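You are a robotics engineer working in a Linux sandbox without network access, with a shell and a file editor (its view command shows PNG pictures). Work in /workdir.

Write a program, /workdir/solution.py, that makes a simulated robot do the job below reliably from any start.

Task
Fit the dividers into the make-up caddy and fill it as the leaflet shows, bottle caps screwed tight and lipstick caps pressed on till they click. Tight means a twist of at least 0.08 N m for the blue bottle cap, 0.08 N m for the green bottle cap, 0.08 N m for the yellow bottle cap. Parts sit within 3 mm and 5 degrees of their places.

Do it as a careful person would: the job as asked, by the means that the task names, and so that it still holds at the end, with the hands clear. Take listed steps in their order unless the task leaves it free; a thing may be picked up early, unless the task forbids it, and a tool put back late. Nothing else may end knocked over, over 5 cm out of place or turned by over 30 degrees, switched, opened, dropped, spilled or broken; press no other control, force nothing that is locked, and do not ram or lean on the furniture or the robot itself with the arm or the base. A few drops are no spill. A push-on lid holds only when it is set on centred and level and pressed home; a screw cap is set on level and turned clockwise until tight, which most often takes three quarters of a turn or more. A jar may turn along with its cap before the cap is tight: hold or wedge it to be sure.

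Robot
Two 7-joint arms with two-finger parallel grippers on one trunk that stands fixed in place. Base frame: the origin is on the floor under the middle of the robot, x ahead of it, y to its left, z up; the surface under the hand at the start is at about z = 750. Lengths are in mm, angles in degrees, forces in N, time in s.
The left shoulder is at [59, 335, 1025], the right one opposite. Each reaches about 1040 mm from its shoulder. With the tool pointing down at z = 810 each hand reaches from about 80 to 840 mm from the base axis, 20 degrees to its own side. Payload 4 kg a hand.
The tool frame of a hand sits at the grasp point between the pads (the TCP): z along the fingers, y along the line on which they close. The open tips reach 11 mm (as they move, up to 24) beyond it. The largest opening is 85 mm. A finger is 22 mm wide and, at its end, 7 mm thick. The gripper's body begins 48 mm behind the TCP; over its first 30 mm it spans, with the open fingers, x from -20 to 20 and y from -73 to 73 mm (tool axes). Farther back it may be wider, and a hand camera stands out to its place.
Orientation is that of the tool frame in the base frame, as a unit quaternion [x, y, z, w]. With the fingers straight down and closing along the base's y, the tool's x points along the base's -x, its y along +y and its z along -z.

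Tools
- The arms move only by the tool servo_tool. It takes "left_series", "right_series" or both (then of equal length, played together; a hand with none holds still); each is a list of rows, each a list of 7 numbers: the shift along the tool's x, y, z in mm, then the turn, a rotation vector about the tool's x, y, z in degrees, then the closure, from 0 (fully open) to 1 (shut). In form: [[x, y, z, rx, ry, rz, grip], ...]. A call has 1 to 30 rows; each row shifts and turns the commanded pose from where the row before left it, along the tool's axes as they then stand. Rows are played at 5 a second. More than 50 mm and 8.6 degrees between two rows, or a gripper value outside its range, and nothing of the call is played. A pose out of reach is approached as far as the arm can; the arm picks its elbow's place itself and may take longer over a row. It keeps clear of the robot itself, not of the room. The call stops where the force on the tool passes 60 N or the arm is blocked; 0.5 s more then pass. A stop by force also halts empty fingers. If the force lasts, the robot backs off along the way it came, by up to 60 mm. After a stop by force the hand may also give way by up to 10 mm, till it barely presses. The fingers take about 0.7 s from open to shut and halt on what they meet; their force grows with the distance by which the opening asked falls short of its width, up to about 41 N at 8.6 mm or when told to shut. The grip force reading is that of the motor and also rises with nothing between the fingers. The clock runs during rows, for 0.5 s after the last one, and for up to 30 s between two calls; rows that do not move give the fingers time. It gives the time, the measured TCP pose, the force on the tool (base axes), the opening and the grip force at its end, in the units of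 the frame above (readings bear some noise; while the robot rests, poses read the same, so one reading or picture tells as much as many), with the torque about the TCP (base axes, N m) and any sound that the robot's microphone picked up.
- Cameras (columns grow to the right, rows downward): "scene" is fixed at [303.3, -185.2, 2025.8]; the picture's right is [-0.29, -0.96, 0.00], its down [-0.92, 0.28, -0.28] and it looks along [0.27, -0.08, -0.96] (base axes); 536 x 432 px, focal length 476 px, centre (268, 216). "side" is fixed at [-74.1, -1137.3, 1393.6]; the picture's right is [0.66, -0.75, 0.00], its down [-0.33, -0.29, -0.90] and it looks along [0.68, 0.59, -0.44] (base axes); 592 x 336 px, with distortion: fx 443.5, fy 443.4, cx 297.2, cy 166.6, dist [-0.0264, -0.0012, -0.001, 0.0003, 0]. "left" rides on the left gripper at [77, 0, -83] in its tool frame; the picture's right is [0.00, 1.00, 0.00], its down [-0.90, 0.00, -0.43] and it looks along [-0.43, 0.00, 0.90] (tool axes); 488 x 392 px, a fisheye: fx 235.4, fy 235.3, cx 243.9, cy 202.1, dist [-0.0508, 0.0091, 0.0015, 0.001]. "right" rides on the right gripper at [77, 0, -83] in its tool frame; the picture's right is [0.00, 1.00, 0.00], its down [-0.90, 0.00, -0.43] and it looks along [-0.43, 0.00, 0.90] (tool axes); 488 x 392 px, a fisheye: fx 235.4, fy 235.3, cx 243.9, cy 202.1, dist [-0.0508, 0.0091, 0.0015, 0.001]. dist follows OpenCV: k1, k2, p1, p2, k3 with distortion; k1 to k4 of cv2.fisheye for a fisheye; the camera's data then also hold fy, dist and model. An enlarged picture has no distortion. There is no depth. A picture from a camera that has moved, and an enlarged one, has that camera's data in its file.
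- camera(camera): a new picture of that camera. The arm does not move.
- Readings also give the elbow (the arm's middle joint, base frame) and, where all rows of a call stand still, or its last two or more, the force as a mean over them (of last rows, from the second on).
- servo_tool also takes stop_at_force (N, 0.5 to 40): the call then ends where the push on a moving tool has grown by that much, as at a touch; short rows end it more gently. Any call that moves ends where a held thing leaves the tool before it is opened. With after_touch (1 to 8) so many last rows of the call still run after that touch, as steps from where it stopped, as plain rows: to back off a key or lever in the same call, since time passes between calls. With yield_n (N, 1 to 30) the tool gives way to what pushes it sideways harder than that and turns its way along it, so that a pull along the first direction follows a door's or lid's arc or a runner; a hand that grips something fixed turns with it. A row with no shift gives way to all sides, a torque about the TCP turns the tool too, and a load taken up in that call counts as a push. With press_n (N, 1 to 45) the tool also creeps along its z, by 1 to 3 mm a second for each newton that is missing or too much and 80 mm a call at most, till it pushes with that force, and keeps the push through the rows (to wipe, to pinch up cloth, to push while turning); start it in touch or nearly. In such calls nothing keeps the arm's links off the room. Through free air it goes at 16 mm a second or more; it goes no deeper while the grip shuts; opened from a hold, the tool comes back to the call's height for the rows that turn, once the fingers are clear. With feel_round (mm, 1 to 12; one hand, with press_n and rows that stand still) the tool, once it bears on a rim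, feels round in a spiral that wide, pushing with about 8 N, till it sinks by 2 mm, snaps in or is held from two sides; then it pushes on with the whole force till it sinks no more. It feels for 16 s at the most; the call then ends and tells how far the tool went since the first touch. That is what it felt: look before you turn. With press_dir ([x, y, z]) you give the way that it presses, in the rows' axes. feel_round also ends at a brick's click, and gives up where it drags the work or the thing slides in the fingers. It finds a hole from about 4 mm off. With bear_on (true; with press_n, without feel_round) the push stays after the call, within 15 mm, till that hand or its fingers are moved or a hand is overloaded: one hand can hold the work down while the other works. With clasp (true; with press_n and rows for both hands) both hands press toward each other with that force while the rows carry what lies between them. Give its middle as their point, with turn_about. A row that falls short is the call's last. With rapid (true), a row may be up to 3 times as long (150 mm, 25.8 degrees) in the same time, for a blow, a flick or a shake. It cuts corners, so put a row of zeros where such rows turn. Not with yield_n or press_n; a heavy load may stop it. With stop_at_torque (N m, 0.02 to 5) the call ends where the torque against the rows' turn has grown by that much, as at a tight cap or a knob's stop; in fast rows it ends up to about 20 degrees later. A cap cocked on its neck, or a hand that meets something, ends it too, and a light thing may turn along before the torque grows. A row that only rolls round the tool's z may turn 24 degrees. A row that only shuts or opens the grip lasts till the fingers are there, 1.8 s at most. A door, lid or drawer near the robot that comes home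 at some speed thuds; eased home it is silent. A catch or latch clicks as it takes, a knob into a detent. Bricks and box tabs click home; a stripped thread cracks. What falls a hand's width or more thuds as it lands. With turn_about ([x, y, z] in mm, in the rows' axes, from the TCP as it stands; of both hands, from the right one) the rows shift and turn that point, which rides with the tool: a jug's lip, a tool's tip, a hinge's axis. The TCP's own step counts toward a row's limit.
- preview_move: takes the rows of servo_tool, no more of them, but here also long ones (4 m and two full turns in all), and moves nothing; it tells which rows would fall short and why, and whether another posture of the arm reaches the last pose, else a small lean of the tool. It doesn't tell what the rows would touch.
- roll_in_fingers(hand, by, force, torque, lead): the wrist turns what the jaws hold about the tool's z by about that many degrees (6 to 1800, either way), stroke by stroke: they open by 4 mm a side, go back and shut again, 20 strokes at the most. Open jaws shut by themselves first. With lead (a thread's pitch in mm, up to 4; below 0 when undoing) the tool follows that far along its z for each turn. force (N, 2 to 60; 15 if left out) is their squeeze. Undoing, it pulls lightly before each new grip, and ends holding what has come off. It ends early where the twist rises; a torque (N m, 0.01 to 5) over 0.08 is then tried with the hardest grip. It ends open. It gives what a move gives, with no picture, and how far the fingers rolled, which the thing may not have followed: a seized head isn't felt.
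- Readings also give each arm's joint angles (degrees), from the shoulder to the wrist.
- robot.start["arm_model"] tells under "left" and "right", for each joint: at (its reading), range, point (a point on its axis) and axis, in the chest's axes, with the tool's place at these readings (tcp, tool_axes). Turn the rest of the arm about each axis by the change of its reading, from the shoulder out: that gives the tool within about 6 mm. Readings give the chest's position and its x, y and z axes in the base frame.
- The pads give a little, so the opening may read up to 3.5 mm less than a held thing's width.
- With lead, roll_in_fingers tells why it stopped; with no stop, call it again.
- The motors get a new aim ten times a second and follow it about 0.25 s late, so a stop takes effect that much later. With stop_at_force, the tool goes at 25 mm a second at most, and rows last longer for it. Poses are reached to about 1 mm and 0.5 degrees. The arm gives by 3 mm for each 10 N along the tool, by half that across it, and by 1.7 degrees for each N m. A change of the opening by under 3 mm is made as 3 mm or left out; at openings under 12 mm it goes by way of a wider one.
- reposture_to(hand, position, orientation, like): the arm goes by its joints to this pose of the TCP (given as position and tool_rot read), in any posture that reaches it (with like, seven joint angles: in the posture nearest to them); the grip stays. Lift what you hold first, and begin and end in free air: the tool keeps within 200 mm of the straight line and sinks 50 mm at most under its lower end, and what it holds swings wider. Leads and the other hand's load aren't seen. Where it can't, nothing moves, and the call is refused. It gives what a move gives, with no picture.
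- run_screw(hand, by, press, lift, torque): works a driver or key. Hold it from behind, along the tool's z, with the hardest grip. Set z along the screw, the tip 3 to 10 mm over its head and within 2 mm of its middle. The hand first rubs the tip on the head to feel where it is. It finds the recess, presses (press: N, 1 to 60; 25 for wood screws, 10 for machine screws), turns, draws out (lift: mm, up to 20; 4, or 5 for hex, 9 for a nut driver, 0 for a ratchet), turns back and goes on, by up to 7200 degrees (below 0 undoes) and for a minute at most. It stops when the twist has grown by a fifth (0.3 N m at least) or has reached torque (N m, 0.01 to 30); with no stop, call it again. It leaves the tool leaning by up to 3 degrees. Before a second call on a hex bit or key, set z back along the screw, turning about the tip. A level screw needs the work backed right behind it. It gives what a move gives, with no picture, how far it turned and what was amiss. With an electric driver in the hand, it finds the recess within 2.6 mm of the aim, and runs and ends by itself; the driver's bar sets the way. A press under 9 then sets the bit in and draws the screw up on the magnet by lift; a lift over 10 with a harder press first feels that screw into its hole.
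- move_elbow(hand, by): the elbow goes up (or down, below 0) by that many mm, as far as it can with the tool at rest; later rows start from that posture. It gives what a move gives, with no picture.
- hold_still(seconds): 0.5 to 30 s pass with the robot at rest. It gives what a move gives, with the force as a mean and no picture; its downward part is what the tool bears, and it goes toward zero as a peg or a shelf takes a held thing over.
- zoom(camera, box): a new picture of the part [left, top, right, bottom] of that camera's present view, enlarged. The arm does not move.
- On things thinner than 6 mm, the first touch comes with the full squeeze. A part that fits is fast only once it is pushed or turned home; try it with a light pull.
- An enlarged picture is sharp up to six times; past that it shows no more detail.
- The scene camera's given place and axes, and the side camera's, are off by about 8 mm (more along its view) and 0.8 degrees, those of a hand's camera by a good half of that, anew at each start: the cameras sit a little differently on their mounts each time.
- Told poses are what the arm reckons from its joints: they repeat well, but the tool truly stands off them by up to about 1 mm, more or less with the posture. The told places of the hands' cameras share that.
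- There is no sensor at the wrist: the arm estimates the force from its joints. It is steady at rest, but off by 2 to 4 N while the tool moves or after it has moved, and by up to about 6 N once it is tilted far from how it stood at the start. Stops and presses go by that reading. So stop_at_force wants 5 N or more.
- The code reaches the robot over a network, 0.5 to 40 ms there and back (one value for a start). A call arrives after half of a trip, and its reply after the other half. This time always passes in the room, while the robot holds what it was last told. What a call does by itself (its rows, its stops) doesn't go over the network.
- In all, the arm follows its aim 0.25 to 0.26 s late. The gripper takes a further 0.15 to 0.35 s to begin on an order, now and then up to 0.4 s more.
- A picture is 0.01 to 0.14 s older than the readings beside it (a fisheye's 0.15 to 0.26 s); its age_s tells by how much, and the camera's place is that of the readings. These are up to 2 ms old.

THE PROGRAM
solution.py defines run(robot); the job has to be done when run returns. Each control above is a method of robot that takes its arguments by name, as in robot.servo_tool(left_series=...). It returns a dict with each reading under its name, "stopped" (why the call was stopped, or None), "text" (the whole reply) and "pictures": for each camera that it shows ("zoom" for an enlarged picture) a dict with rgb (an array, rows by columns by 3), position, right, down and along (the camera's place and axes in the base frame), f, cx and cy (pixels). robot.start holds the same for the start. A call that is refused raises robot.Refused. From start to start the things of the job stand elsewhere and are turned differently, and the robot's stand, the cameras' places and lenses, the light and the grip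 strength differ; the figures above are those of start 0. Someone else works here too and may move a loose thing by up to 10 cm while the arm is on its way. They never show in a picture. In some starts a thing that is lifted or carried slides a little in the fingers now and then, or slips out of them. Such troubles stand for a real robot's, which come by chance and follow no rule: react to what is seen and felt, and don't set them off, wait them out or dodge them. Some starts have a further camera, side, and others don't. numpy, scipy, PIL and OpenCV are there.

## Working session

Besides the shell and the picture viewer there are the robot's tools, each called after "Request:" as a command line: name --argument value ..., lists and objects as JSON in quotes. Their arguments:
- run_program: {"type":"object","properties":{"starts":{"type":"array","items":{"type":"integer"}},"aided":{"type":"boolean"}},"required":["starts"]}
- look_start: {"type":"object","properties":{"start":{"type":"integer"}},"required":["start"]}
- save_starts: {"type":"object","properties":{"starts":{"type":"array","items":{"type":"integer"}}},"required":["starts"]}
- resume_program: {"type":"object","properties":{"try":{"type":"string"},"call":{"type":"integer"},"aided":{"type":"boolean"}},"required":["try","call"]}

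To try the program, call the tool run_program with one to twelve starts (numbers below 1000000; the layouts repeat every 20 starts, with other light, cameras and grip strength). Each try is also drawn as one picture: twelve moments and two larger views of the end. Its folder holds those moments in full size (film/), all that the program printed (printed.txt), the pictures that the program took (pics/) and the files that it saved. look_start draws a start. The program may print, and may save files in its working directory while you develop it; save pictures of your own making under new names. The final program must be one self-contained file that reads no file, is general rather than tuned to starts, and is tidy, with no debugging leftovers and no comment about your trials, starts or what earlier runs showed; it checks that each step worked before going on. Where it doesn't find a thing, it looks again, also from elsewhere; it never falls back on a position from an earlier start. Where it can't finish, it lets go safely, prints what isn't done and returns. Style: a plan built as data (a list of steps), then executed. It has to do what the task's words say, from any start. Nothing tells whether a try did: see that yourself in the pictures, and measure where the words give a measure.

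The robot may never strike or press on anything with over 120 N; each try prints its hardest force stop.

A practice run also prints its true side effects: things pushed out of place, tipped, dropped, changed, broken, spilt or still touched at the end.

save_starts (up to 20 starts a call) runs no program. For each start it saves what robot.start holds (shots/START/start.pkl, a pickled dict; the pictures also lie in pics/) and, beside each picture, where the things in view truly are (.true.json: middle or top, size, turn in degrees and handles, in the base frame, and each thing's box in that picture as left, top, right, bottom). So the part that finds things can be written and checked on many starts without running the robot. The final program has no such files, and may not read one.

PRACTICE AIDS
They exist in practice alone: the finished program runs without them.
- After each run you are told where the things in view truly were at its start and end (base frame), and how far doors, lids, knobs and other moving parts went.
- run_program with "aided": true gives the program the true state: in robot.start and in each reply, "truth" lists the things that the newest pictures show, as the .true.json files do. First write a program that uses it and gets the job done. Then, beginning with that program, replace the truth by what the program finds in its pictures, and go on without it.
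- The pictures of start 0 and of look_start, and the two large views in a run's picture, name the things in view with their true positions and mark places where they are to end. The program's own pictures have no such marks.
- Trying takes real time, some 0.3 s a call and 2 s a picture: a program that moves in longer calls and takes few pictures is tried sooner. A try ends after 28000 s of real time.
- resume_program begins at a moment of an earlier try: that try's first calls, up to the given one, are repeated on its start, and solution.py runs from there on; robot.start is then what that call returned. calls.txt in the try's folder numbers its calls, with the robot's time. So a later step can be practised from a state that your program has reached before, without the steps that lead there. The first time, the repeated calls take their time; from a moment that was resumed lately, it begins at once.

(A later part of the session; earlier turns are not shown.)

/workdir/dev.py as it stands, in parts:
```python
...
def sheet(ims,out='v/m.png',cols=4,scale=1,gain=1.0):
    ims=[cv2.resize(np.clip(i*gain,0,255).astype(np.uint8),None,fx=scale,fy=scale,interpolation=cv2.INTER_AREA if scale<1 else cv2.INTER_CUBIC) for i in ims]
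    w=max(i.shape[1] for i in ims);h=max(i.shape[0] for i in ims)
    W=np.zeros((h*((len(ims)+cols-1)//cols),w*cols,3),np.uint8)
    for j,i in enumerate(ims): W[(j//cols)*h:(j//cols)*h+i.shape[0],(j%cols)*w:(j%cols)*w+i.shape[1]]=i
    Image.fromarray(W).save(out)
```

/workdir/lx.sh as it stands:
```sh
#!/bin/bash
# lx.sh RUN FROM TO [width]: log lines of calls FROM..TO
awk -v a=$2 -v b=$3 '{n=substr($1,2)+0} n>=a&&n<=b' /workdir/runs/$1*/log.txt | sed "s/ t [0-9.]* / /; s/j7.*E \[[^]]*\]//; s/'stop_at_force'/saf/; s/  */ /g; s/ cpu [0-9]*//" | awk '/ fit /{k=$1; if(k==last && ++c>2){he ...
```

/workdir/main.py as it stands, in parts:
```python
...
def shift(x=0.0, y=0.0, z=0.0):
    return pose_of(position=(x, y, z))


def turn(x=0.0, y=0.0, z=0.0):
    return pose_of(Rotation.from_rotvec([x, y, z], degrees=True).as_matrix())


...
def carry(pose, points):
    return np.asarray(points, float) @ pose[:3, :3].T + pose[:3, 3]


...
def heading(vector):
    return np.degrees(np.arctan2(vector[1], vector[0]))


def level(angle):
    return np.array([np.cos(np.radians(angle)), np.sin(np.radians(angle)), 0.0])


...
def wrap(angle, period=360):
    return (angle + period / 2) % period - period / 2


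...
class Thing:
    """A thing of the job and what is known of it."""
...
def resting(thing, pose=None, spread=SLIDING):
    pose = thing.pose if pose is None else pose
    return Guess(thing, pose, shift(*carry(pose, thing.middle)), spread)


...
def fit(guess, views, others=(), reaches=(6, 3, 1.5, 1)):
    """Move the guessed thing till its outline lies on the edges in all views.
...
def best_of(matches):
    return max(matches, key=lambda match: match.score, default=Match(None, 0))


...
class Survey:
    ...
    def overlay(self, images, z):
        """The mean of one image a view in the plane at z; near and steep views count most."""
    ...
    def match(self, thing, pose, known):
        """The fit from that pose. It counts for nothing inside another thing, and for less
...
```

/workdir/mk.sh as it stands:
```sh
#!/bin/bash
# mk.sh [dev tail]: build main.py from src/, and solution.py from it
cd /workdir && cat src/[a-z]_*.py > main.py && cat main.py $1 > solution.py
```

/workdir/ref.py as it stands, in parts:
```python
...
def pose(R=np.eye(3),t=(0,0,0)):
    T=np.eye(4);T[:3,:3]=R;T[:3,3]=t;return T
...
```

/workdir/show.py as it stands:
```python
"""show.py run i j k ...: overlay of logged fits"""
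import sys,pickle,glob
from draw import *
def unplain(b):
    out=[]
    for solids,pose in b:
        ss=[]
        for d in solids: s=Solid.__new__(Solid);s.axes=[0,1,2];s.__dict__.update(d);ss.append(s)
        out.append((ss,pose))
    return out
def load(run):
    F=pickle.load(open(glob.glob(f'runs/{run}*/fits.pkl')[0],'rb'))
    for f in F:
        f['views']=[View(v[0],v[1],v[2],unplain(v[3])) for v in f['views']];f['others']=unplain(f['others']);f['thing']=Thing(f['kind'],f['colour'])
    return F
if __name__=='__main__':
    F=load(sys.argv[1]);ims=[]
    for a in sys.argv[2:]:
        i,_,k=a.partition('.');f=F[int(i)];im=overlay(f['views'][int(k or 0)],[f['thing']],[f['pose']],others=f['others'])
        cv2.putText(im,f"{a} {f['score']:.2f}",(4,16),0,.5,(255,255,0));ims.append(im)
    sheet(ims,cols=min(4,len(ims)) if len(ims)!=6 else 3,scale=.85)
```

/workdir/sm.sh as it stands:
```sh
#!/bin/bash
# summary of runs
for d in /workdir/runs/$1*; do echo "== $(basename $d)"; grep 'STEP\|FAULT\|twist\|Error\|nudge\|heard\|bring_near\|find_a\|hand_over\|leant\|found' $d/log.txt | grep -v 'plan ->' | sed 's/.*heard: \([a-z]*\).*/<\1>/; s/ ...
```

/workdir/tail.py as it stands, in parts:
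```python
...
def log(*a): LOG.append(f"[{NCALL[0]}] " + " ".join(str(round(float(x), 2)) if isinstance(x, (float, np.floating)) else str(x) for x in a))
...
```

```bash
cd /workdir; ./sm.sh 030_start31; ./sm.sh 030_start19; ./sm.sh 030_start35; cp -r src src_bak3; cat draw.py | head -50
```

```text
== 030_start31
[0] the cameras [8] the desk find_all [34] caddy [48] FAULT right arm did not arrive (out of reach) [50] FAULT in recover the right arm did not arrive (out of reach) [56] caddy+ [70] FAULT right arm did not arrive (out of reach) [72] FAULT in recover the right arm did not arrive (out of reach) [79] caddy++ [93] FAULT right arm did not arrive (out of reach) [101] caddy+++ [105] FAULT cream caddy is not where it was find_again {0 0.95 [ 333.6 -145.3  768.2] tilt 0.74 | [336, -144, 769], 0} [117] caddy++++ [135] longD [166] first shortD [196] second shortD [225] blueB [254] greenB [283] yellowB [321] blueB cap bring_near ~.. ~0.15 ~0.3 ~0.46 [420] blueB+ nudge [445] greenB cap ~.. ~0.23 ~0.32 ~0.4 [529] greenB+ nudge [554] yellowB cap ~.. ~0.14 ~0.36 ~0.35 [639] yellowB+ nudge [663] redL [690] orangeL bring_near [702] FAULTre is no way to take the orangeL find_again [706] FAULT in recover the right arm did not arrive (out of reach) [708] orangeL+ bring_near [708] FAULTre is no way to take the orangeL find_again [711] FAULT in recover the right arm did not arrive (out of reach) [713] orangeL++ bring_near [713] FAULTre is no way to take the orangeL find_again [716] FAULT in recover the right arm did not arrive (out of reach) [718] orangeL+++ bring_near [718] FAULTre is no way to take the orangeL find_again [721] FAULT in recover the right arm did not arrive (out of reach) [723] orangeL++++ bring_near [723] FAULTre is no way to take the orangeL find_again [726] FAULT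 in recover the right arm did not arrive (out of reach) 
== 030_start19
[0] the cameras [8] the desk find_all [34] caddy [53] longD [84] first shortD [117] second shortD [150] blueB bring_near [176] FAULT blueB has slipped from the fingers find_again {0 0.94 [ 397.1 -207.7  766.1] tilt 93.08 | [398, -208, 766], 90} [188] blueB+ bring_near [238] FAULT blueB does not go in [240] blueB++ [260] greenB [288] yellowB [316] blueB cap ~.. ~-0.12 ~0.04 ~0.12 ~-0.05 ~0.11 ~0.01 ~0.24 ~0.1 ~0.07 ~0.2 ~0.38 [422] blueB+++ nudge [447] greenB cap bring_near ~.. ~0.12 ~.. ~0.24 ~0.18 ~0.27 [557] greenB+ nudge [582] yellowB cap ~0.02 ~0.11 ~.. ~0.29 ~0.22 ~0.21 [668] yellowB+ nudge [692] redL [728] orangeL [737] FAULT orangeL has slipped from the fingers find_again {1 0.78 [683.5 152.9 791.3] tilt 0.52 | [683, 152, 791], 0} [749] orangeL+ [785] purpleL [812] redL cap <snap> [839] redL+ [845] orangeL cap <snap> [882] orangeL++ [888] purpleL cap <snap> [916] purpleL+ [922] all parts [934] FAULT out of place: greenB [936] greenB++ nudge nudge nudge nudge [1012] FAULT green closedB does not stay in its place [1014] greenB+++ [1020] all parts+ [1032] FAULT out of place: greenB [1034] greenB++++ [1040] all parts++ 
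== 030_start35
[0] the cameras [8] the desk find_all {0 0.41 [ 818.2 -323.1  765.7] tilt 92.95 | [844, -330, 766], 90} [34] caddy [52] longD [84] first shortD [113] second shortD [147] blueB nudge [194] greenB [203] FAULT greenB is not where it was find_again {1 0.6 [ 843.8 -330.   765.7] tilt 89.94 | [844, -330, 766], 90} find_all [255] found 2 wood full rack score 0.42 at [707.3 157.2 776.3] tilt 0.16 true None {3 0.56 [ 844.6 -329.2  765. ] tilt 90.26 | [844, -330, 766], 90} {4 0.5 [ 844.3 -329.6  765.5] tilt 90.15 | [844, -330, 766], 90} [265] greenB+ bring_near bring_near [344] yellowB [372] blueB cap ~.. ~0.28 ~0.37 [447] blueB+ nudge [472] greenB cap ~0.14 ~.. ~0.31 ~0.28 [552] greenB++ nudge [576] yellowB cap bring_near ~.. ~0.27 ~0.45 [669] yellowB+ nudge [693] redL [720] orangeL [756] purpleL bring_near bring_near [834] redL cap <snap> [871] redL+ [877] orangeL cap <snap> [919] orangeL+ [925] purpleL cap <snap> [951] purpleL+ [957] all parts [969] FAULT out of place: blueB [971] blueB++ [977] all parts+ [989] FAULT out of place: blueB, greenB [991] blueB+++ nudge [1017] greenB+++ nudge [1041] all parts++ 
from main import *
from dev import sheet
def overlay(view,things,poses=None,scale=1,gain=150,others=(),crop=None):
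    im=np.clip(view.rgb*gain,0,255).astype(np.uint8)
    im=cv2.resize(im,None,fx=scale,fy=scale,interpolation=cv2.INTER_CUBIC)
    poses=poses or [t.pose for t in things]
    placed=[t.body(p) for t,p in zip(things,poses)]+list(others)
    for t,p in zip(things,poses):
        for s in t.solids:
            P,N=visible_outline(view,s,p,placed)
            if len(P)<3: continue
            g=view.edges(P,N,1,s.colour,t.labelled(carry(inverse(p),P)));ok=abs(g)<.4+.6*view.grain(P)
            for u,o in zip(view.pixels(P)*scale,ok): cv2.circle(im,(int(u[0]*16-8),int(u[1]*16-8)),14,(0,255,255) if o else (255,0,255),-1,cv2.LINE_AA,4)
    if crop is not None:
        u=view.pixels(crop[0][None])[0]*scale;r=crop[1]
        im=cv2.getRectSubPix(im,(2*r,2*r),(float(u[0]),float(u[1])))
    return im
```

```bash
cd /workdir; awk '{n=substr($1,2)+0} n>=922&&n<=1046' runs/030_start19/log.txt | grep ' fit \|STEP\|nudge\|FAULT' | sed 's/  */ /g' | cut -c1-200 | head -70
```

```text
[922] fit 229 cream caddy views 2 score 0.84 moved [ 1. -0. 0.] [-0. 0. -0.] at [368.5 -0. 769. ] err [-0.5 -1. 0. ] yaw 0.45 tilt 0.01 0
[922] fit 230 purple closed lipstick views 2 score 0.64 moved [-1.4 0.5 -0. ] [-0. 0. -0.7] at [391.1 43.2 793.5] err [-0.9 -0.8 0.5] yaw tilt 0.0 0
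[922] STEP all parts
[928] fit 231 cream caddy views 2 score 0.9 moved [-1.1 0.3 0. ] [-0. -0. -0.] at [367.4 0.3 769. ] err [-1.6 -0.7 0. ] yaw 0.43 tilt 0.01 0
[928] fit 232 blue closed bottle views 2 score 0.93 moved [ 0.1 -0.4 0. ] [0. 0. 0.2] at [350.6 -42.4 794.5] err [-1.4 -0.4 0.5] yaw 0.9 tilt 0.0 0
[928] fit 233 blue closed bottle views 2 score 0.65 moved [-0.7 0.2 0. ] [ 0. 0. 15.3] at [349.7 -41.9 794.5] err [-2.3 0.1 0.5] yaw -4.0 tilt 0.0 0
[928] fit 234 green closed bottle views 2 score 0.65 moved [-1.1 -0. 0. ] [ 0. 0. -1.7] at [349. 0.8 794.5] err [-3. -0.2 0.5] yaw -1.62 tilt 0.0 0
[928] fit 235 green closed bottle views 2 score 0.81 moved [-0.9 0.1 -0. ] [ 0. 0. 13.5] at [349.2 0.9 794.5] err [-2.8 -0.1 0.5] yaw -6.44 tilt 0.0 0
[928] fit 236 yellow closed bottle views 2 score 0.87 moved [ 0.1 -0.2 -0. ] [-0. -0. -0.1] at [351.3 43. 794.5] err [-2.7 -1. 0.5] yaw 0.78 tilt 0.0 0
[928] fit 237 yellow closed bottle views 2 score 0.71 moved [-0.4 -0. -0. ] [ 0. 0. 13.2] at [350.9 43.2 794.5] err [-3.1 -0.8 0.5] yaw -5.84 tilt 0.0 0
[934] fit 238 cream caddy views 2 score 0.82 moved [ 0.2 -0.3 0. ] [-0. -0. 0.] at [367.6 -0. 769. ] err [-1.4 -1. 0. ] yaw 0.45 tilt 0.01 0
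[934] fit 239 red closed lipstick views 2 score 0.85 moved [-0.1 -1. -0. ] [ 0. 0. -4.1] at [389.9 -44.2 793.5] err [-1.1 -0.2 0.5] yaw tilt 0.0 0
[934] fit 240 orange closed lipstick views 2 score 0.8 moved [-0. -0.1 -0. ] [-0. -0. 1.4] at [390.6 -0.7 793.5] err [-1.4 -0.7 0.5] yaw tilt 0.0 0
[934] fit 241 purple closed lipstick views 2 score 0.88 moved [-0.1 -0.2 -0. ] [-0. -0. 0.3] at [390. 43. 793.5] err [-2. -1. 0.5] yaw tilt 0.0 0
[934] FAULT out of place: green bottle
[936] STEP green bottle++
[942] fit 242 cream caddy views 2 score 0.94 moved [0. 0.3 0. ] [-0. -0. 0.] at [367.6 0.3 769. ] err [-1.4 -0.7 0. ] yaw 0.48 tilt 0.01 0
[942] fit 243 green closed bottle views 2 score 0.73 moved [-0.8 -0.5 0. ] [-0. 0. 6.9] at [348.7 0.4 794.5] err [-3.3 -0.6 0.5] yaw 0.52 tilt 0.0 0
[942] fit 244 green closed bottle views 2 score 0.55 moved [ 0.6 -0.3 -0. ] [-0. 0. 12.7] at [350.1 0.6 794.5] err [-1.9 -0.4 0.5] yaw -13.74 tilt 0.0 0
[942] nudge green closed bottle cpu 53
[946] fit 245 green closed bottle views 1 score 0.9 moved [ 2.5 -0.5 -0. ] [ 0. -0. -0.2] at [351.2 -0.2 794.5] err [-0.8 -1.2 0.5] yaw 0.32 tilt 0.0 0
[962] fit 246 cream caddy views 2 score 0.88 moved [ 0.9 -0.3 0. ] [-0. -0. -0.1] at [368.5 0. 769. ] err [-0.5 -1. 0. ] yaw 0.41 tilt 0.01 0
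[962] fit 247 green closed bottle views 2 score 0.75 moved [-1.3 0.4 0. ] [-0. 0. 5.6] at [350.2 0.9 794.5] err [-1.8 -1.1 0.5] yaw 6.27 tilt 0.0 0
[962] fit 248 green closed bottle views 2 score 0.75 moved [-1.8 0.4 0. ] [-0. 0. 13.4] at [349.7 0.9 794.5] err [-2.3 -1.1 0.5] yaw -5.98 tilt 0.0 0
[962] nudge green closed bottle cpu 56
[966] fit 249 green closed bottle views 1 score 0.96 moved [1.1 0.8 0. ] [ 0. -0. 6.4] at [350.8 1.7 794.5] err [-1.2 -0.3 0.5] yaw 0.4 tilt 0.0 0
[980] fit 250 cream caddy views 2 score 0.89 moved [-1. 0.5 0. ] [-0. -0. 0.1] at [367.5 0.5 769. ] err [-1.5 -0.5 0. ] yaw 0.47 tilt 0.01 0
[980] fit 251 green closed bottle views 2 score 0.59 moved [-1.1 -0.7 -0. ] [0. 0. 2.9] at [349.7 0.1 794.5] err [-3.3 -0.9 0.5] yaw 3.39 tilt 0.0 0
[980] fit 252 green closed bottle views 2 score 0.71 moved [-0.3 -0.6 -0. ] [-0. 0. 12.] at [350.4 0.2 794.5] err [-2.6 -0.8 0.5] yaw -7.44 tilt 0.0 0
[980] nudge green closed bottle cpu 59
[984] fit 253 green closed bottle views 1 score 0.8 moved [1.6 0.5 0. ] [0. 0. 8.3] at [352. 0.7 794.5] err [-1. -0.3 0.5] yaw 0.87 tilt 0.0 0
[1000] fit 254 cream caddy views 2 score 0.9 moved [0.1 0. 0. ] [-0. -0. -0.] at [367.6 0.5 769. ] err [-1.4 -0.5 0. ] yaw 0.47 tilt 0.01 0
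[1000] fit 255 green closed bottle views 2 score 0.72 moved [-2.5 -0.4 0. ] [-0. 0. 0.5] at [348.9 0.9 794.5] err [-3.1 -1.1 0.5] yaw 0.85 tilt 0.0 0
[1000] fit 256 green closed bottle views 2 score 0.79 moved [-1.5 -0. 0. ] [-0. 0. 13.7] at [349.9 1.3 794.5] err [-2.1 -0.7 0.5] yaw -5.9 tilt 0.0 0
[1000] nudge green closed bottle cpu 63
[1004] fit 257 green closed bottle views 1 score 0.88 moved [ 1.5 -0.6 -0. ] [ 0. -0. 6.3] at [351.4 0.7 794.5] err [-0.6 -1.3 0.5] yaw 0.38 tilt 0.0 0
[1012] FAULT the green closed bottle does not stay in its place
[1014] STEP green bottle+++
[1020] fit 258 cream caddy views 2 score 0.87 moved [ 0.9 -0.6 0. ] [-0. -0. -0.1] at [368.5 -0.1 769. ] err [-0.5 -1.1 0. ] yaw 0.41 tilt 0.01 0
[1020] fit 259 green closed bottle views 2 score 0.89 moved [-0.6 0.6 -0. ] [ 0. 0. -0.1] at [351.1 0.8 794.5] err [-0.9 -1.2 0.5] yaw 0.22 tilt 0.0 0
[1020] fit 260 green closed bottle views 2 score 0.69 moved [-2.1 0.5 -0. ] [-0. 0. 13.5] at [349.6 0.7 794.5] err [-2.4 -1.3 0.5] yaw -6.21 tilt 0.0 0
[1020] STEP all parts+
[1026] fit 261 cream caddy views 2 score 0.89 moved [-0. -0.1 0. ] [-0. -0. -0.] at [368.5 -0.2 769. ] err [-0.5 -1.2 0. ] yaw 0.4 tilt 0.01 0
[1026] fit 262 blue closed bottle views 2 score 0.92 moved [-0.1 -0.1 -0. ] [ 0. 0. -0.] at [351.6 -43. 794.5] err [-0.4 -1. 0.5] yaw 0.84 tilt 0.0 0
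[1026] fit 263 blue closed bottle views 2 score 0.92 moved [-0.1 -0.1 -0. ] [ 0. 0. 19.9] at [351.6 -43. 794.5] err [-0.4 -1. 0.5] yaw 0.75 tilt 0.0 0
[1026] fit 264 green closed bottle views 2 score 0.79 moved [-1.8 0. 0. ] [-0. 0. -0.1] at [349.2 0.7 794.5] err [-2.8 -1.3 0.5] yaw 0.16 tilt 0.0 0
[1026] fit 265 green closed bottle views 2 score 0.7 moved [-1.2 -0. 0. ] [-0. 0. 12.9] at [349.8 0.6 794.5] err [-2.2 -1.4 0.5] yaw -6.92 tilt 0.0 0
[1026] fit 266 yellow closed bottle views 2 score 0.94 moved [ 0.1 -0.1 -0. ] [ 0. -0. -0.] at [352.6 42.4 794.5] err [-1.4 -1.6 0.5] yaw 0.73 tilt 0.0 0
[1026] fit 267 yellow closed bottle views 2 score 0.76 moved [-1.2 0.1 0. ] [-0. 0. 11.2] at [351.4 42.6 794.5] err [-2.6 -1.4 0.5] yaw -8.01 tilt 0.0 0
[1032] fit 268 cream caddy views 2 score 0.85 moved [ 0.2 -0.2 0. ] [-0. 0. -0.] at [368.7 -0.4 769. ] err [-0.3 -1.4 0. ] yaw 0.35 tilt 0.01 0
[1032] fit 269 red closed lipstick views 2 score 0.91 moved [-0. 0. -0.] [ 0. 0. -2.9] at [391. -44.6 793.5] err [-0. -0.6 0.5] yaw tilt 0.0 0
[1032] fit 270 orange closed lipstick views 2 score 0.89 moved [-0.1 -0. -0. ] [-0. -0. 1.9] at [391.7 -1.2 793.5] err [-0.3 -1.2 0.5] yaw tilt 0.0 0
[1032] fit 271 purple closed lipstick views 2 score 0.92 moved [-0.1 0. -0. ] [-0. 0. -3.3] at [391.1 42.6 793.5] err [-0.9 -1.4 0.5] yaw tilt 0.0 0
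[1032] FAULT out of place: green bottle
[1034] STEP green bottle++++
[1040] fit 272 cream caddy views 2 score 0.88 moved [-0.2 0.4 0. ] [-0. -0. 0.] at [368.6 0. 769. ] err [-0.4 -1. 0. ] yaw 0.37 tilt 0.01 0
[1040] fit 273 green closed bottle views 2 score 0.89 moved [ 1.8 -0.1 0. ] [ 0. 0. -0.1] at [351.1 0.9 794.5] err [-0.9 -1.1 0.5] yaw 0.04 tilt 0.0 0
[1040] fit 274 green closed bottle views 2 score 0.76 moved [ 0.7 -0.3 0. ] [-0. 0. 13.] at [349.9 0.7 794.5] err [-2.1 -1.3 0.5] yaw -6.9 tilt 0.0 0
[1040] STEP all parts++
[1046] fit 275 cream caddy views 2 score 0.87 moved [-0.1 -0. 0. ] [-0. -0. 0.] at [368.5 -0. 769. ] err [-0.5 -1. 0. ] yaw 0.4 tilt 0.01 0
[1046] fit 276 blue closed bottle views 2 score 0.93 moved [ 0. -0. -0.] [ 0. 0. -0.1] at [351.6 -42.8 794.5] err [-0.4 -0.8 0.5] yaw 0.71 tilt 0.0 0
[1046] fit 277 blue closed bottle views 2 score 0.92 moved [ 0. -0. -0.] [ 0. 0. 19.8] at [351.6 -42.8 794.5] err [-0.4 -0.8 0.5] yaw 0.61 tilt 0.0 0
[1046] fit 278 green closed bottle views 2 score 0.7 moved [-1.7 -0.2 0. ] [-0. 0. 0.7] at [349.3 0.7 794.5] err [-2.7 -1.3 0.5] yaw 0.72 tilt 0.0 0
[1046] fit 279 green closed bottle views 2 score 0.64 moved [-1.1 -0.2 -0. ] [-0. 0. 11.4] at [350. 0.6 794.5] err [-2. -1.4 0.5] yaw -8.49 tilt 0.0 0
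[1046] fit 280 yellow closed bottle views 2 score 0.94 moved [ 0. -0.1 -0. ] [ 0. -0. -0.1] at [352.6 42.4 794.5] err [-1.4 -1.6 0.5] yaw 0.66 tilt 0.0 0
[1046] fit 281 yellow closed bottle views 2 score 0.76 moved [-1.3 0.1 0. ] [ 0. 0. 11.3] at [351.3 42.7 794.5] err [-2.7 -1.3 0.5] yaw -7.95 tilt 0.0 0
```

```bash
cd /workdir; python3 show.py 030_start19 235.0 235.1 243.0 243.1 259.0 259.1 278.0 278.1
```

```text
(no output)
```

View /workdir/v/m.png

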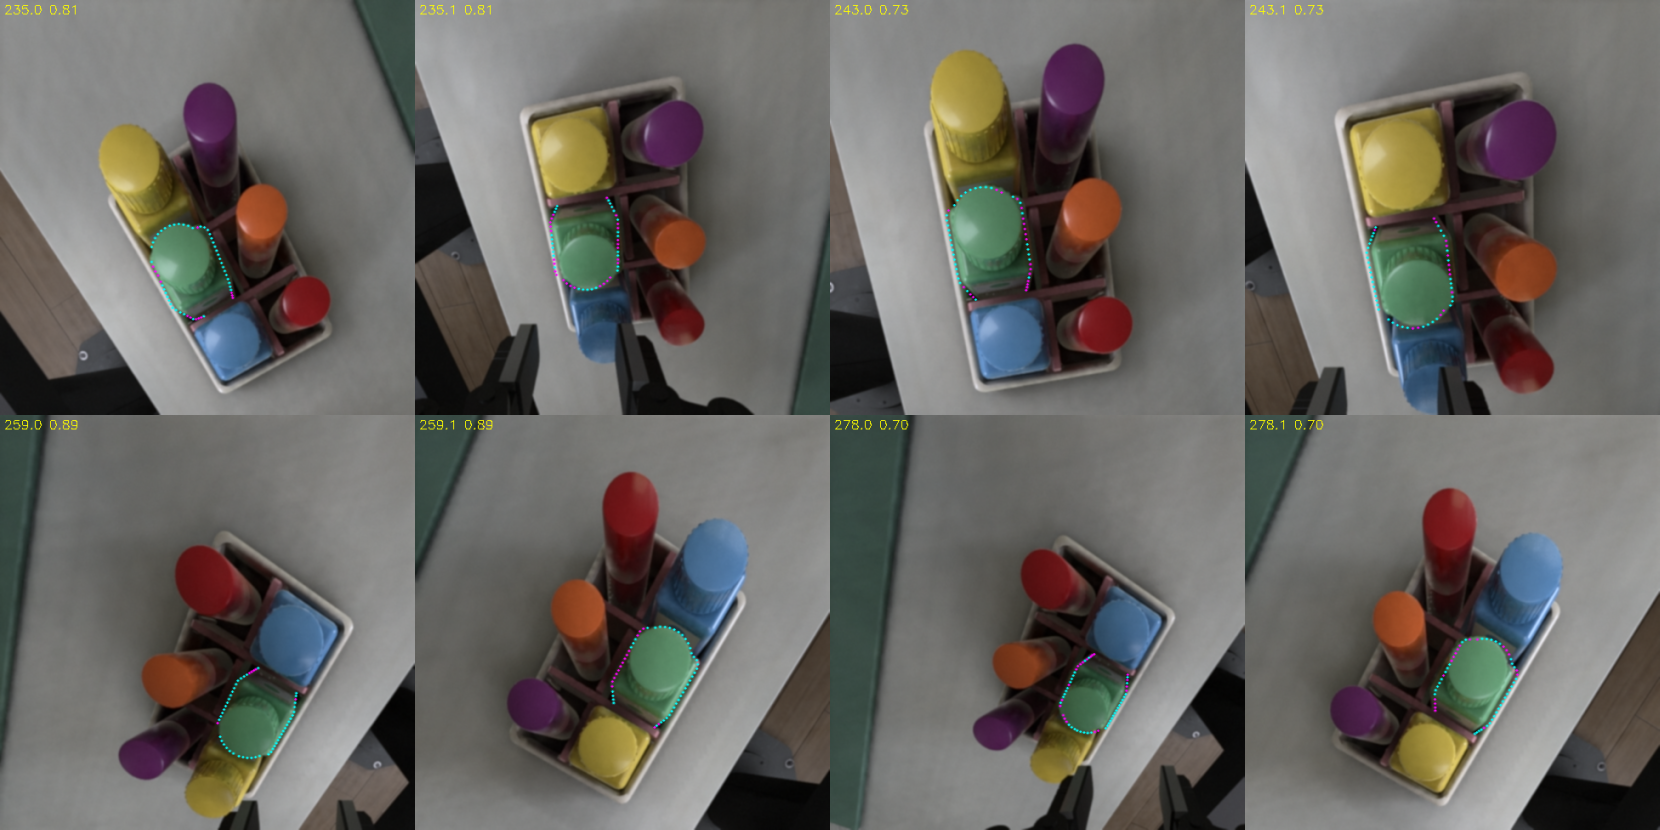

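```bash
cd /workdir; ls runs | tr '\n' ' '; du -sh runs; df -h . | tail -1; cat refit.py | head -40
```

```text
002_start1 003_start0 004_start0 005_start0 006_start0 007_start0 008_start0 009_start11 009_start15 009_start2 011_start10 011_start12 011_start13 011_start17 011_start21 011_start5 011_start7 011_start8 012_start0 013_start0 014_start0 015_start0 016_start0 017_start0 018_start0 019_start0 020_start0 021_start0 022_start0 023_start0 024_start1 024_start2 024_start3 024_start4 025_start2 026_start5 026_start6 027_start5 028_start2 028_start3 028_start4 029_start10 029_start11 029_start15 029_start7 030_start12 030_start13 030_start19 030_start31 030_start35 3.8G	runs
/dev/vda        252G  5.3G   76G   7% /
"""refit logged fits with the present models"""
from show import *
np.set_printoptions(precision=1, suppress=True, linewidth=200)
def refit(f,thing=None):
    t=thing or f['thing'];m=fit(Guess(t,*f["guess"]),f['views'],f['others'],f['reaches'])
    return m,(carry(m.pose,t.middle)-f['truth']['centre'] if f['truth'] else None)
if __name__=='__main__':
    F=load(sys.argv[1])
    for i,f in enumerate(F):
        if len(sys.argv)>2 and sys.argv[2] not in f['kind']: continue
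        m,e=refit(f);print(i,f['thing'],round(f['score'],2),round(m.score,2),carry(f['pose'],f['thing'].middle)-f['truth']['centre'] if f['truth'] else '',e, round(angle_between(m.pose[:3,2],UP),1),f['truth'] and f['truth']['tilt'])
```

```bash
cd /workdir; ./mk.sh; cat > ev1.py <<'E'
"""in-caddy part fits: collect"""
from show import *
import main,os
np.set_printoptions(precision=1, suppress=True, linewidth=200)
def cases(runs):
    for run in runs:
        F=load(run);cad=None;seen=set()
        for i,f in enumerate(F):
            if not f['truth']: continue
            if f['kind']=='caddy': cad=carry(f['pose'],f['thing'].middle)-f['truth']['centre'];cv=f['views'][0].pose;continue
            if len(f['views'])==2 and cad is not None and np.allclose(cv,f['views'][0].pose) and 'cap' not in f['kind'] and 'divider' not in f['kind']:
                k=(f['kind'],f['colour'],cv.tobytes())
                if k in seen: continue
                seen.add(k);f['cad']=cad;f['id']=(run,i);yield f
def err(f,pose):
    t=f['thing'];c=carry(pose,{'closed bottle':(0,0,36.5),'closed lipstick':(0,0,35.5)}.get(t.kind,t.middle))
    return np.r_[(c-f['truth']['centre']-f['cad'])[:2],wrap(heading(pose[:,0])-f['truth']['yaw'],90) if 'bottle' in t.kind else 0]
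RUNS=[r for r in sorted(os.listdir('runs')) if r[:3] in ('028','029','030')]
def report(name,res):
    for kind in ('bottle','closed bottle','lipstick','closed lipstick'):
        R=np.array([r[1:] for r in res if r[0]['kind']==kind])
        if len(R): 
            d=np.hypot(R[:,1],R[:,2]);print(name,kind,len(R),'score %.2f min %.2f'%(R[:,0].mean(),R[:,0].min()),'pos rms %.2f max %.2f n>1.5 %d'%(np.sqrt((d**2).mean()),d.max(),(d>1.5).sum()),'yaw rms %.2f max %.1f n>2 %d'%(np.sqrt((R[:,3]**2).mean()),abs(R[:,3]).max(),(abs(R[:,3])>2).sum()))
if __name__=='__main__':
    lab=Thing.labelled;out={}
    for f in cases(RUNS):
        t=f['thing'];pose,frame,spread=f['guess']
        for name in ('old','nolabel','nolabel small'):
            Thing.labelled=lab if name=='old' else (lambda s,l: np.zeros(len(l),bool))
            ms=[fit(resting(t,pose@turn(z=a)),f['views'],f['others'],(3,1.5,1) if 'small' in name else (6,3,1.5,1)) for a in ((0,-20) if t.kind=='closed bottle' else [0])]
            m=best_of(ms);out.setdefault(name,[]).append((f|{'views':0,'others':0},m.score,*err(f,m.pose)))
    for name,res in out.items(): report(name,res)
    for name in ('nolabel',):
        for r in out[name]:
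            if np.hypot(r[2],r[3])>1.5 or abs(r[4])>2: print(name,r[0]['id'],r[0]['thing'],np.array(r[1:])*[100,1,1,1])
E
time python3 ev1.py
```

```text
old bottle 38 score 0.92 min 0.81 pos rms 0.77 max 1.75 n>1.5 2 yaw rms 0.41 max 1.0 n>2 0
old closed bottle 125 score 0.89 min 0.70 pos rms 0.85 max 2.32 n>1.5 9 yaw rms 1.45 max 7.4 n>2 7
old lipstick 42 score 0.76 min 0.32 pos rms 0.93 max 3.10 n>1.5 5 yaw rms 0.00 max 0.0 n>2 0
old closed lipstick 79 score 0.82 min 0.58 pos rms 0.71 max 1.82 n>1.5 4 yaw rms 0.00 max 0.0 n>2 0
nolabel bottle 38 score 0.90 min 0.79 pos rms 0.77 max 1.75 n>1.5 2 yaw rms 0.40 max 1.0 n>2 0
nolabel closed bottle 125 score 0.88 min 0.68 pos rms 0.85 max 2.32 n>1.5 9 yaw rms 1.48 max 7.5 n>2 8
nolabel lipstick 42 score 0.76 min 0.32 pos rms 0.93 max 3.10 n>1.5 5 yaw rms 0.00 max 0.0 n>2 0
nolabel closed lipstick 79 score 0.82 min 0.58 pos rms 0.71 max 1.82 n>1.5 4 yaw rms 0.00 max 0.0 n>2 0
nolabel small bottle 38 score 0.90 min 0.78 pos rms 0.77 max 1.75 n>1.5 2 yaw rms 0.41 max 0.9 n>2 0
nolabel small closed bottle 125 score 0.88 min 0.66 pos rms 0.77 max 2.66 n>1.5 5 yaw rms 1.44 max 11.2 n>2 4
nolabel small lipstick 42 score 0.75 min 0.31 pos rms 1.03 max 3.46 n>1.5 6 yaw rms 0.00 max 0.0 n>2 0
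nolabel small closed lipstick 79 score 0.82 min 0.56 pos rms 0.71 max 1.82 n>1.5 4 yaw rms 0.00 max 0.0 n>2 0
nolabel ('028_start3', 266) purple lipstick [38.1  1.6 -0.8  0. ]
nolabel ('028_start3', 271) purple lipstick [37.6  1.5 -0.9  0. ]
nolabel ('028_start3', 275) purple lipstick [31.8 -2.3  2.   0. ]
nolabel ('028_start4', 186) red lipstick [90.7  0.6  1.7  0. ]
nolabel ('028_start4', 238) red closed lipstick [92.8  0.1  1.5  0. ]
nolabel ('029_start15', 51) blue bottle [80.6  0.1  1.6  0.3]
nolabel ('029_start15', 54) blue bottle [86.8 -0.3  1.7  0.2]
nolabel ('029_start15', 199) red closed lipstick [93.8 -0.7  1.4  0. ]
nolabel ('029_start7', 150) yellow closed bottle [93.8 -0.4  2.2 -0.7]
nolabel ('030_start13', 149) red lipstick [85.6  0.2  1.8  0. ]
nolabel ('030_start13', 188) red closed lipstick [88.4 -0.1  1.5  0. ]
nolabel ('030_start13', 216) green closed bottle [80.  -2.  -0.2 -1.2]
nolabel ('030_start19', 204) red closed lipstick [88.3  0.4  1.8  0. ]
nolabel ('030_start19', 234) green closed bottle [78.  -1.2  0.6 -6.3]
nolabel ('030_start19', 243) green closed bottle [72.9 -1.9  0.   0.6]
nolabel ('030_start19', 247) green closed bottle [75.5 -1.8 -0.2 -5.9]
nolabel ('030_start19', 251) green closed bottle [68.2 -1.  -0.2 -7.5]
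nolabel ('030_start19', 255) green closed bottle [76.6 -0.8 -0.2 -5.8]
nolabel ('030_start19', 264) green closed bottle [77.1 -2.3 -0.1  0.2]
nolabel ('030_start19', 278) green closed bottle [72.2 -2.2 -0.2  0.6]
nolabel ('030_start35', 105) blue closed bottle [92.7  0.4  1.4 -0.3]
nolabel ('030_start35', 242) green closed bottle [72.  -1.8  0.8 -0.2]
nolabel ('030_start35', 251) blue closed bottle [80.3 -0.1  0.6  2.1]
nolabel ('030_start35', 256) green closed bottle [77.2 -1.5  0.3 -5.3]
nolabel ('030_start35', 265) blue closed bottle [79.8 -0.3  0.5  4. ]
nolabel ('030_start35', 272) green closed bottle [78.9 -1.4  0.3 -5.3]
nolabel ('030_start35', 279) blue closed bottle [80.2 -1.7 -0.7  0.7]
real	0m55.479s
user	0m52.154s
sys	0m3.287s
```

```bash
cd /workdir; cat > sh2.py <<'E'
"""sh2.py run i.k ...: enlarged crops"""
from show import *
F=load(sys.argv[1]);ims=[]
for a in sys.argv[2:]:
    i,_,k=a.partition('.');f=F[int(i)];v=f['views'][int(k or 0)]
    im=overlay(v,[f['thing']],[f['pose']],scale=3,gain=190,others=f['others'],crop=(carry(f['pose'],f['thing'].middle*1.4),230))
    cv2.putText(im,f"{a} {f['score']:.2f}",(4,16),0,.5,(255,255,0));ims.append(im)
sheet(ims,cols=min(4,len(ims)) if len(ims)!=6 else 3,scale=.85)
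E
python3 sh2.py 030_start19 243.0 243.1 278.0 278.1 273.0 273.1 235.0 235.1
```

```text
(no output)
```

View /workdir/v/m.png

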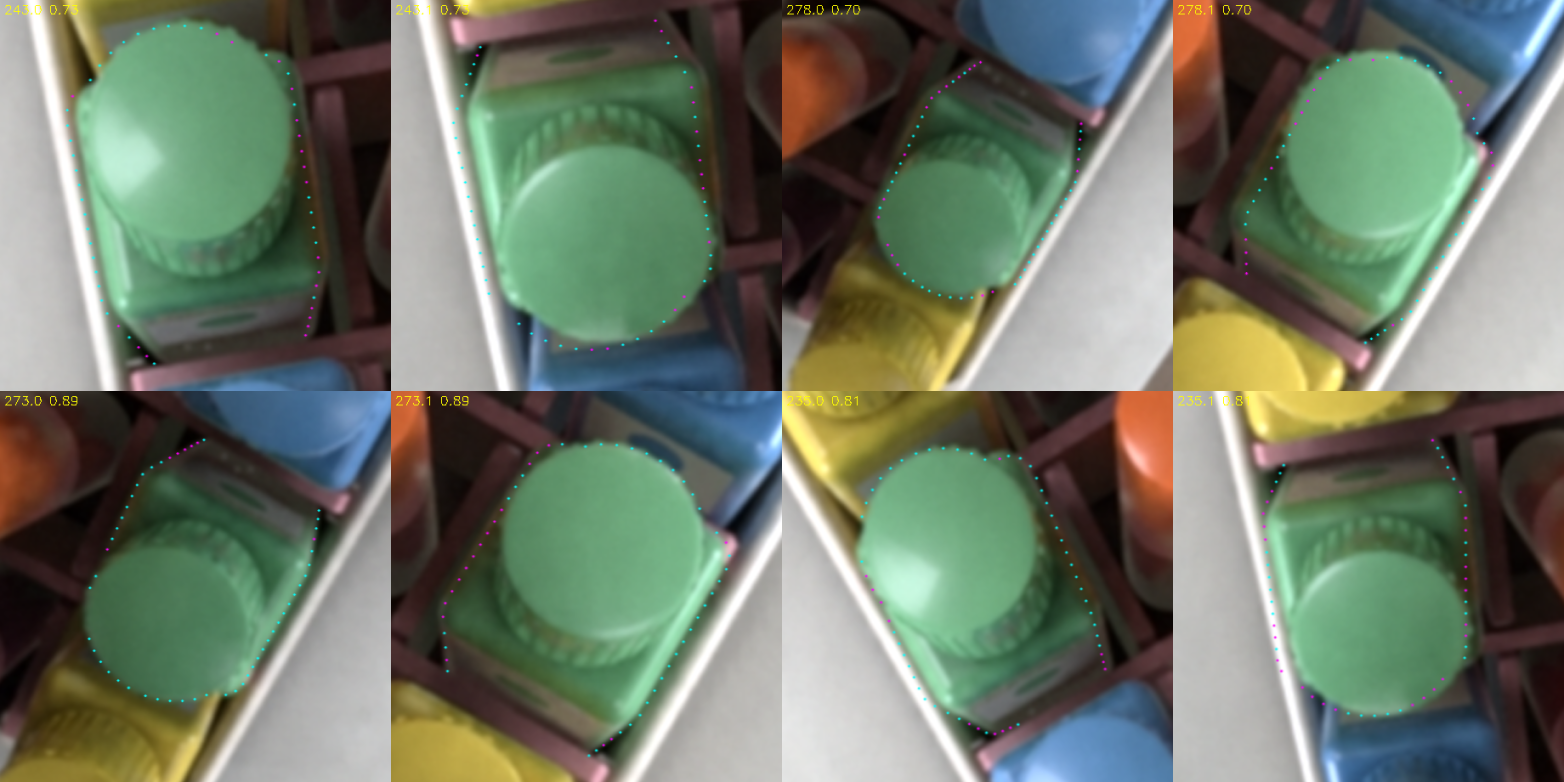

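```bash
cd /workdir; cat > ev2.py <<'E'
from ev1 import *
out={}
for f in cases(RUNS):
    t=f['thing'];pose,frame,spread=f['guess']
    A=(0,-20) if t.kind=='closed bottle' else [0]
    wide=[fit(resting(t,pose@turn(z=a)),f['views'],f['others']) for a in A]
    nar=[fit(resting(t,pose),f['views'],f['others'],(1.5,1))]
    nar2=[fit(resting(t,pose),f['views'],f['others'],(1,1))]
    b=best_of(wide)
    hop=[fit(resting(t,shift(*1.5*level(a))@b.pose),f['views'],f['others'],(1,1,1)) for a in range(0,360,60)] if b.score<0.85 else []
    hop2=[fit(resting(t,shift(*1.5*level(a))@pose),f['views'],f['others'],(1,1,1)) for a in range(0,360,90)] if b.score<0.85 else []
    for name,ms in (('wide',wide),('+1.5',wide+nar),('+1',wide+nar2),('hop',wide+hop),('hop+1',wide+hop+nar2),('hop2',wide+hop2+nar2)):
        m=best_of(ms);out.setdefault(name,[]).append((f|{'views':0,'others':0},m.score,*err(f,m.pose)))
for name,res in out.items(): report(name,res)
for name in ('hop+1',):
    for r in out[name]:
        if np.hypot(r[2],r[3])>1.5 or abs(r[4])>2: print(name,r[0]['id'],r[0]['thing'],np.array(r[1:])*[100,1,1,1])
E
time python3 ev2.py
```

```text
wide bottle 38 score 0.92 min 0.81 pos rms 0.77 max 1.75 n>1.5 2 yaw rms 0.41 max 1.0 n>2 0
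wide closed bottle 125 score 0.89 min 0.70 pos rms 0.85 max 2.32 n>1.5 9 yaw rms 1.45 max 7.4 n>2 7
wide lipstick 42 score 0.76 min 0.32 pos rms 0.93 max 3.10 n>1.5 5 yaw rms 0.00 max 0.0 n>2 0
wide closed lipstick 79 score 0.82 min 0.58 pos rms 0.71 max 1.82 n>1.5 4 yaw rms 0.00 max 0.0 n>2 0
+1.5 bottle 38 score 0.92 min 0.82 pos rms 0.76 max 1.75 n>1.5 2 yaw rms 0.41 max 1.0 n>2 0
+1.5 closed bottle 125 score 0.90 min 0.78 pos rms 0.73 max 2.19 n>1.5 3 yaw rms 1.13 max 6.4 n>2 5
+1.5 lipstick 42 score 0.76 min 0.32 pos rms 1.01 max 3.10 n>1.5 6 yaw rms 0.00 max 0.0 n>2 0
+1.5 closed lipstick 79 score 0.82 min 0.59 pos rms 0.71 max 1.82 n>1.5 4 yaw rms 0.00 max 0.0 n>2 0
+1 bottle 38 score 0.92 min 0.82 pos rms 0.76 max 1.75 n>1.5 2 yaw rms 0.41 max 1.0 n>2 0
+1 closed bottle 125 score 0.90 min 0.80 pos rms 0.73 max 2.19 n>1.5 3 yaw rms 1.11 max 6.4 n>2 4
+1 lipstick 42 score 0.76 min 0.32 pos rms 0.93 max 3.10 n>1.5 5 yaw rms 0.00 max 0.0 n>2 0
+1 closed lipstick 79 score 0.82 min 0.58 pos rms 0.71 max 1.82 n>1.5 4 yaw rms 0.00 max 0.0 n>2 0
hop bottle 38 score 0.92 min 0.82 pos rms 0.77 max 1.75 n>1.5 2 yaw rms 0.41 max 1.0 n>2 0
hop closed bottle 125 score 0.90 min 0.76 pos rms 0.70 max 2.19 n>1.5 2 yaw rms 0.85 max 6.4 n>2 2
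hop lipstick 42 score 0.77 min 0.34 pos rms 0.93 max 3.12 n>1.5 6 yaw rms 0.00 max 0.0 n>2 0
hop closed lipstick 79 score 0.83 min 0.60 pos rms 0.71 max 1.82 n>1.5 4 yaw rms 0.00 max 0.0 n>2 0
hop+1 bottle 38 score 0.92 min 0.82 pos rms 0.77 max 1.75 n>1.5 2 yaw rms 0.41 max 1.0 n>2 0
hop+1 closed bottle 125 score 0.91 min 0.80 pos rms 0.70 max 2.19 n>1.5 2 yaw rms 0.89 max 6.4 n>2 2
hop+1 lipstick 42 score 0.77 min 0.34 pos rms 0.93 max 3.12 n>1.5 6 yaw rms 0.00 max 0.0 n>2 0
hop+1 closed lipstick 79 score 0.83 min 0.60 pos rms 0.71 max 1.82 n>1.5 4 yaw rms 0.00 max 0.0 n>2 0
hop2 bottle 38 score 0.92 min 0.82 pos rms 0.76 max 1.75 n>1.5 2 yaw rms 0.41 max 1.0 n>2 0
hop2 closed bottle 125 score 0.91 min 0.80 pos rms 0.70 max 2.19 n>1.5 2 yaw rms 0.86 max 6.4 n>2 2
hop2 lipstick 42 score 0.76 min 0.32 pos rms 0.97 max 3.48 n>1.5 5 yaw rms 0.00 max 0.0 n>2 0
hop2 closed lipstick 79 score 0.83 min 0.60 pos rms 0.71 max 1.82 n>1.5 4 yaw rms 0.00 max 0.0 n>2 0
hop+1 ('028_start3', 263) purple lipstick [46.5  1.1 -1.   0. ]
hop+1 ('028_start3', 266) purple lipstick [43.6  1.5 -0.9  0. ]
hop+1 ('028_start3', 271) purple lipstick [41.   1.4 -0.8  0. ]
hop+1 ('028_start3', 275) purple lipstick [33.8 -2.1  2.3  0. ]
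hop+1 ('028_start4', 186) red lipstick [90.7  0.6  1.7  0. ]
hop+1 ('028_start4', 238) red closed lipstick [93.7  0.1  1.5  0. ]
hop+1 ('029_start15', 51) blue bottle [83.1  0.1  1.6  0.4]
hop+1 ('029_start15', 54) blue bottle [88.6 -0.3  1.7  0.2]
hop+1 ('029_start15', 199) red closed lipstick [93.8 -0.7  1.4  0. ]
hop+1 ('029_start7', 150) yellow closed bottle [95.6 -0.4  2.1 -0.7]
hop+1 ('030_start13', 149) red lipstick [85.6  0.2  1.8  0. ]
hop+1 ('030_start13', 188) red closed lipstick [89.3 -0.1  1.5  0. ]
hop+1 ('030_start19', 204) red closed lipstick [88.3  0.4  1.8  0. ]
hop+1 ('030_start19', 234) green closed bottle [80.6 -1.1  0.6 -6.4]
hop+1 ('030_start19', 243) green closed bottle [80.2 -1.2  0.4 -5.4]
hop+1 ('030_start35', 279) blue closed bottle [85.2 -1.6 -0.7  0.7]
real	1m34.765s
user	1m28.556s
sys	0m3.734s
```

```bash
cd /workdir; ./lx.sh 030_start31 690 712 260 30; python3 - <<'E'
import re,glob,numpy as np
for d in sorted(glob.glob('runs/02[89]*')+glob.glob('runs/030*')):
    m={'l':[],'r':[]}
    for l in open(d+'/log.txt'):
        g=re.match(r'\[(\d+)\]\s+([lr]) \d+ .*? t [\d.]+ \[([^\]]*)\]',l)
        if g:
            p=[float(x) for x in g[3].split()];m[g[2]].append((p[1]*(1 if g[2]=='l' else -1),p[0],p[2],'other arm' in l))
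    print(d[5:],sorted(m['l'])[:2],sorted(m['r'])[:2])
E
```

```text
[690] fit 153 cream caddy views 2 score 0.86 moved [0.4 0.3 0. ] [-0. 0. 0.1] at [376.9 3.8 769. ] err [ 0.9 -0.2 0. ] yaw 0.34 tilt 0.01 0
[690] fit 154 red lipstick views 2 score 0.85 moved [ 0. -0.4 -0. ] [-0. -0. 1.1] at [363.6 50.2 793.5] err [0.6 0.2 0.5] yaw tilt 0.0 0
[690] STEP orange lipstick
[690] examine orange lipstick
[691] l 9 [369.4 340.5 930.9] F [-0.8 -2.5 -0.7] Mz 0.05 w 28.3 0.0 
[692] r 18 [546.7 293. 872.6] F [-0.8 -1.1 1.5] Mz 0.01 w 37.2 0.0 
[695] r 5 [594.5 314.9 873.9] F [-1.1 -1.1 -0.3] Mz 0.06 w 37.2 0.2 
[698] r 19 [ 367.7 -339. 930.9] F [-0.7 1. 0. ] Mz 0.01 w 37.2 0.0 
[699] r 2 [ 370.3 -339.7 929.8] F [-1.6 1.9 0.7] Mz -0.09 w 37.2 0.0 
[700] l 12 [678.7 299.5 874.2] F [-2.5 -0.7 -0.2] Mz 0.01 w 28.3 0.0 
[702] fit 155 orange lipstick views 3 score 0.92 moved [-1.6 -1.7 -1.2] [1.6 1.5 0.7] at [674.2 363.4 758.4] err [ 0.2 -0.6 -2.6] yaw tilt 89.93 90
[702] fit 156 orange lipstick views 3 score 0.85 moved [-1.6 -0.4 -0. ] [-0. 0. -0.] at [672.6 363. 761.6] err [-1.4 -1. 0.6] yaw tilt 90.0 90
[702] plan orange lipstick
[702] plan -> None
[702] plan orange lipstick
[702] plan -> None
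[702] bring_near orange lipstick
[702] plan orange lipstick
[702] plan -> None
[702] plan orange lipstick
[702] plan -> None
[702] plan orange lipstick
[702] plan -> None
[702] plan orange lipstick
[702] plan -> None
[702] plan orange lipstick
[702] plan -> None
[702] plan orange lipstick
[702] plan -> None
[702] take orange lipstick
028_start2 [(-228.3, 518.5, 872.3, False), (-103.0, 324.8, 874.2, False)] [(-146.2, 686.1, 871.8, False), (-108.5, 326.8, 874.3, False)]
028_start3 [(-110.7, 368.1, 873.8, False), (-110.7, 368.4, 874.0, False)] [(-135.0, 679.8, 874.0, False), (-65.2, 289.4, 889.2, False)]
028_start4 [(-237.3, 520.0, 874.2, False), (-92.8, 322.8, 873.7, False)] [(-104.9, 699.5, 871.4, False), (-59.9, 354.9, 874.0, False)]
029_start10 [(-261.6, 525.4, 874.7, False), (-105.7, 325.7, 874.5, False)] [(-228.3, 655.1, 871.8, False), (-127.8, 465.4, 875.3, False)]
029_start11 [(-116.6, 628.9, 875.5, False), (-111.6, 366.2, 873.5, False)] [(-315.6, 596.8, 873.0, False), (-294.2, 548.8, 874.4, False)]
029_start15 [(-175.9, 356.3, 805.3, False), (-175.4, 355.7, 779.8, False)] [(-166.1, 523.0, 873.9, False), (-69.0, 692.7, 872.7, False)]
029_start7 [(-219.0, 343.9, 809.3, False), (-218.9, 342.4, 802.0, False)] [(-105.9, 325.6, 874.7, False), (-86.0, 743.5, 873.6, False)]
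030_start12 [(-291.7, 610.2, 873.2, False), (-105.2, 353.6, 874.1, False)] [(-211.5, 554.8, 873.8, False), (-173.6, 709.3, 871.3, False)]
030_start13 [(-77.4, 306.2, 874.1, False), (-47.1, 319.9, 880.7, False)] [(-141.9, 519.8, 873.8, False), (-106.4, 677.9, 872.6, False)]
030_start19 [(-46.6, 326.6, 874.4, False), (-45.7, 314.1, 874.4, False)] [(-115.6, 744.9, 873.3, False), (-91.5, 324.0, 874.1, False)]
030_start31 [(-109.6, 367.9, 874.5, False), (-109.4, 367.8, 874.3, False)] [(-314.9, 594.5, 873.9, False), (-293.0, 546.7, 872.6, False)]
030_start35 [(-67.1, 336.0, 874.7, False), (-48.8, 321.1, 882.0, False)] [(-166.6, 522.0, 872.3, False), (-109.1, 376.5, 873.7, False)]
```

```bash
cd /workdir; awk '{n=substr($1,2)+0} n>=703&&n<=706' runs/030_start31/log.txt | cut -c1-420 | head; grep -h '\[69[125]\]' runs/030_start31/log.txt | cut -c1-220; cat runs/030_start31/calls.txt | sed -n '704,707p' | cut -c1-200; python3 - <<'E'
import re,glob,numpy as np
E={'l':[],'r':[]}
for d in sorted(glob.glob('runs/030*')):
    for l in open(d+'/log.txt'):
        g=re.match(r'\[(\d+)\]\s+([lr]) \d+ .*? t [\d.]+ \[([^\]]*)\].* E \[([^\]]*)\]',l)
        if g:
            p=np.array([float(x) for x in g[3].split()]);e=np.array([float(x) for x in g[4].split()])
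            if np.linalg.norm(abs(p)-(370,340,930))<4: E[g[2]].append(e)
for k in E: print(k,len(E[k]),np.min(E[k],0),np.median(E[k],0),np.max(E[k],0))
E
```

```text
[704]    l 2  t 1036.4 [678.3 299.7 874.2] F [-2.4 -0.5  0.1] Mz 0.04 w 28.3 0.1 j7 -35.8 E [ 341.  324. 1338.]  
[704] find_again orange lipstick cpu 42
[705]    l 12  t 1039.5 [370.3 339.2 929.5] F [-1.3 -0.9 -1.6] Mz 0.0 w 28.3 0.0 j7 42.1 E [ 128.  379. 1437.]  
[706]    r 19  t 1043.6 [547.2 264.9 875.5] F [-0.4 -0.9  0.8] Mz 0.09 w 37.2 0.0 j7 -58.8 E [ 187.  -13. 1271.]  right hand out of reach, approached as far as the arm can: row 17 (row 17: the arm would meet the other arm; short by 24.0 mm and 2.0 degrees)
[706] FAULT in recover the right arm did not arrive (out of reach)
[691]    l 9  t 1013.0 [369.4 340.5 930.9] F [-0.8 -2.5 -0.7] Mz 0.05 w 28.3 0.0 j7 42.6 E [ 127.  376. 1438.]  
[692]    r 18  t 1017.1 [546.7 293.  872.6] F [-0.8 -1.1  1.5] Mz 0.01 w 37.2 0.0 j7 -22.4 E [ 267.  -49. 1260.]  
[695]    r 5  t 1019.9 [594.5 314.9 873.9] F [-1.1 -1.1 -0.3] Mz 0.06 w 37.2 0.2 j7 -17.3 E [ 300.  -36. 1207.]  
704 1036.4 s servo_tool
705 1039.5 s servo_tool
706 1043.6 s servo_tool
707 1044.6 s hold_still
l 45 [ 124.  309. 1415.] [ 128.  354. 1439.] [ 141.  465. 1440.]
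r 44 [ 124. -438. 1425.] [ 127.  -356.5 1439. ] [ 136. -336. 1440.]
```

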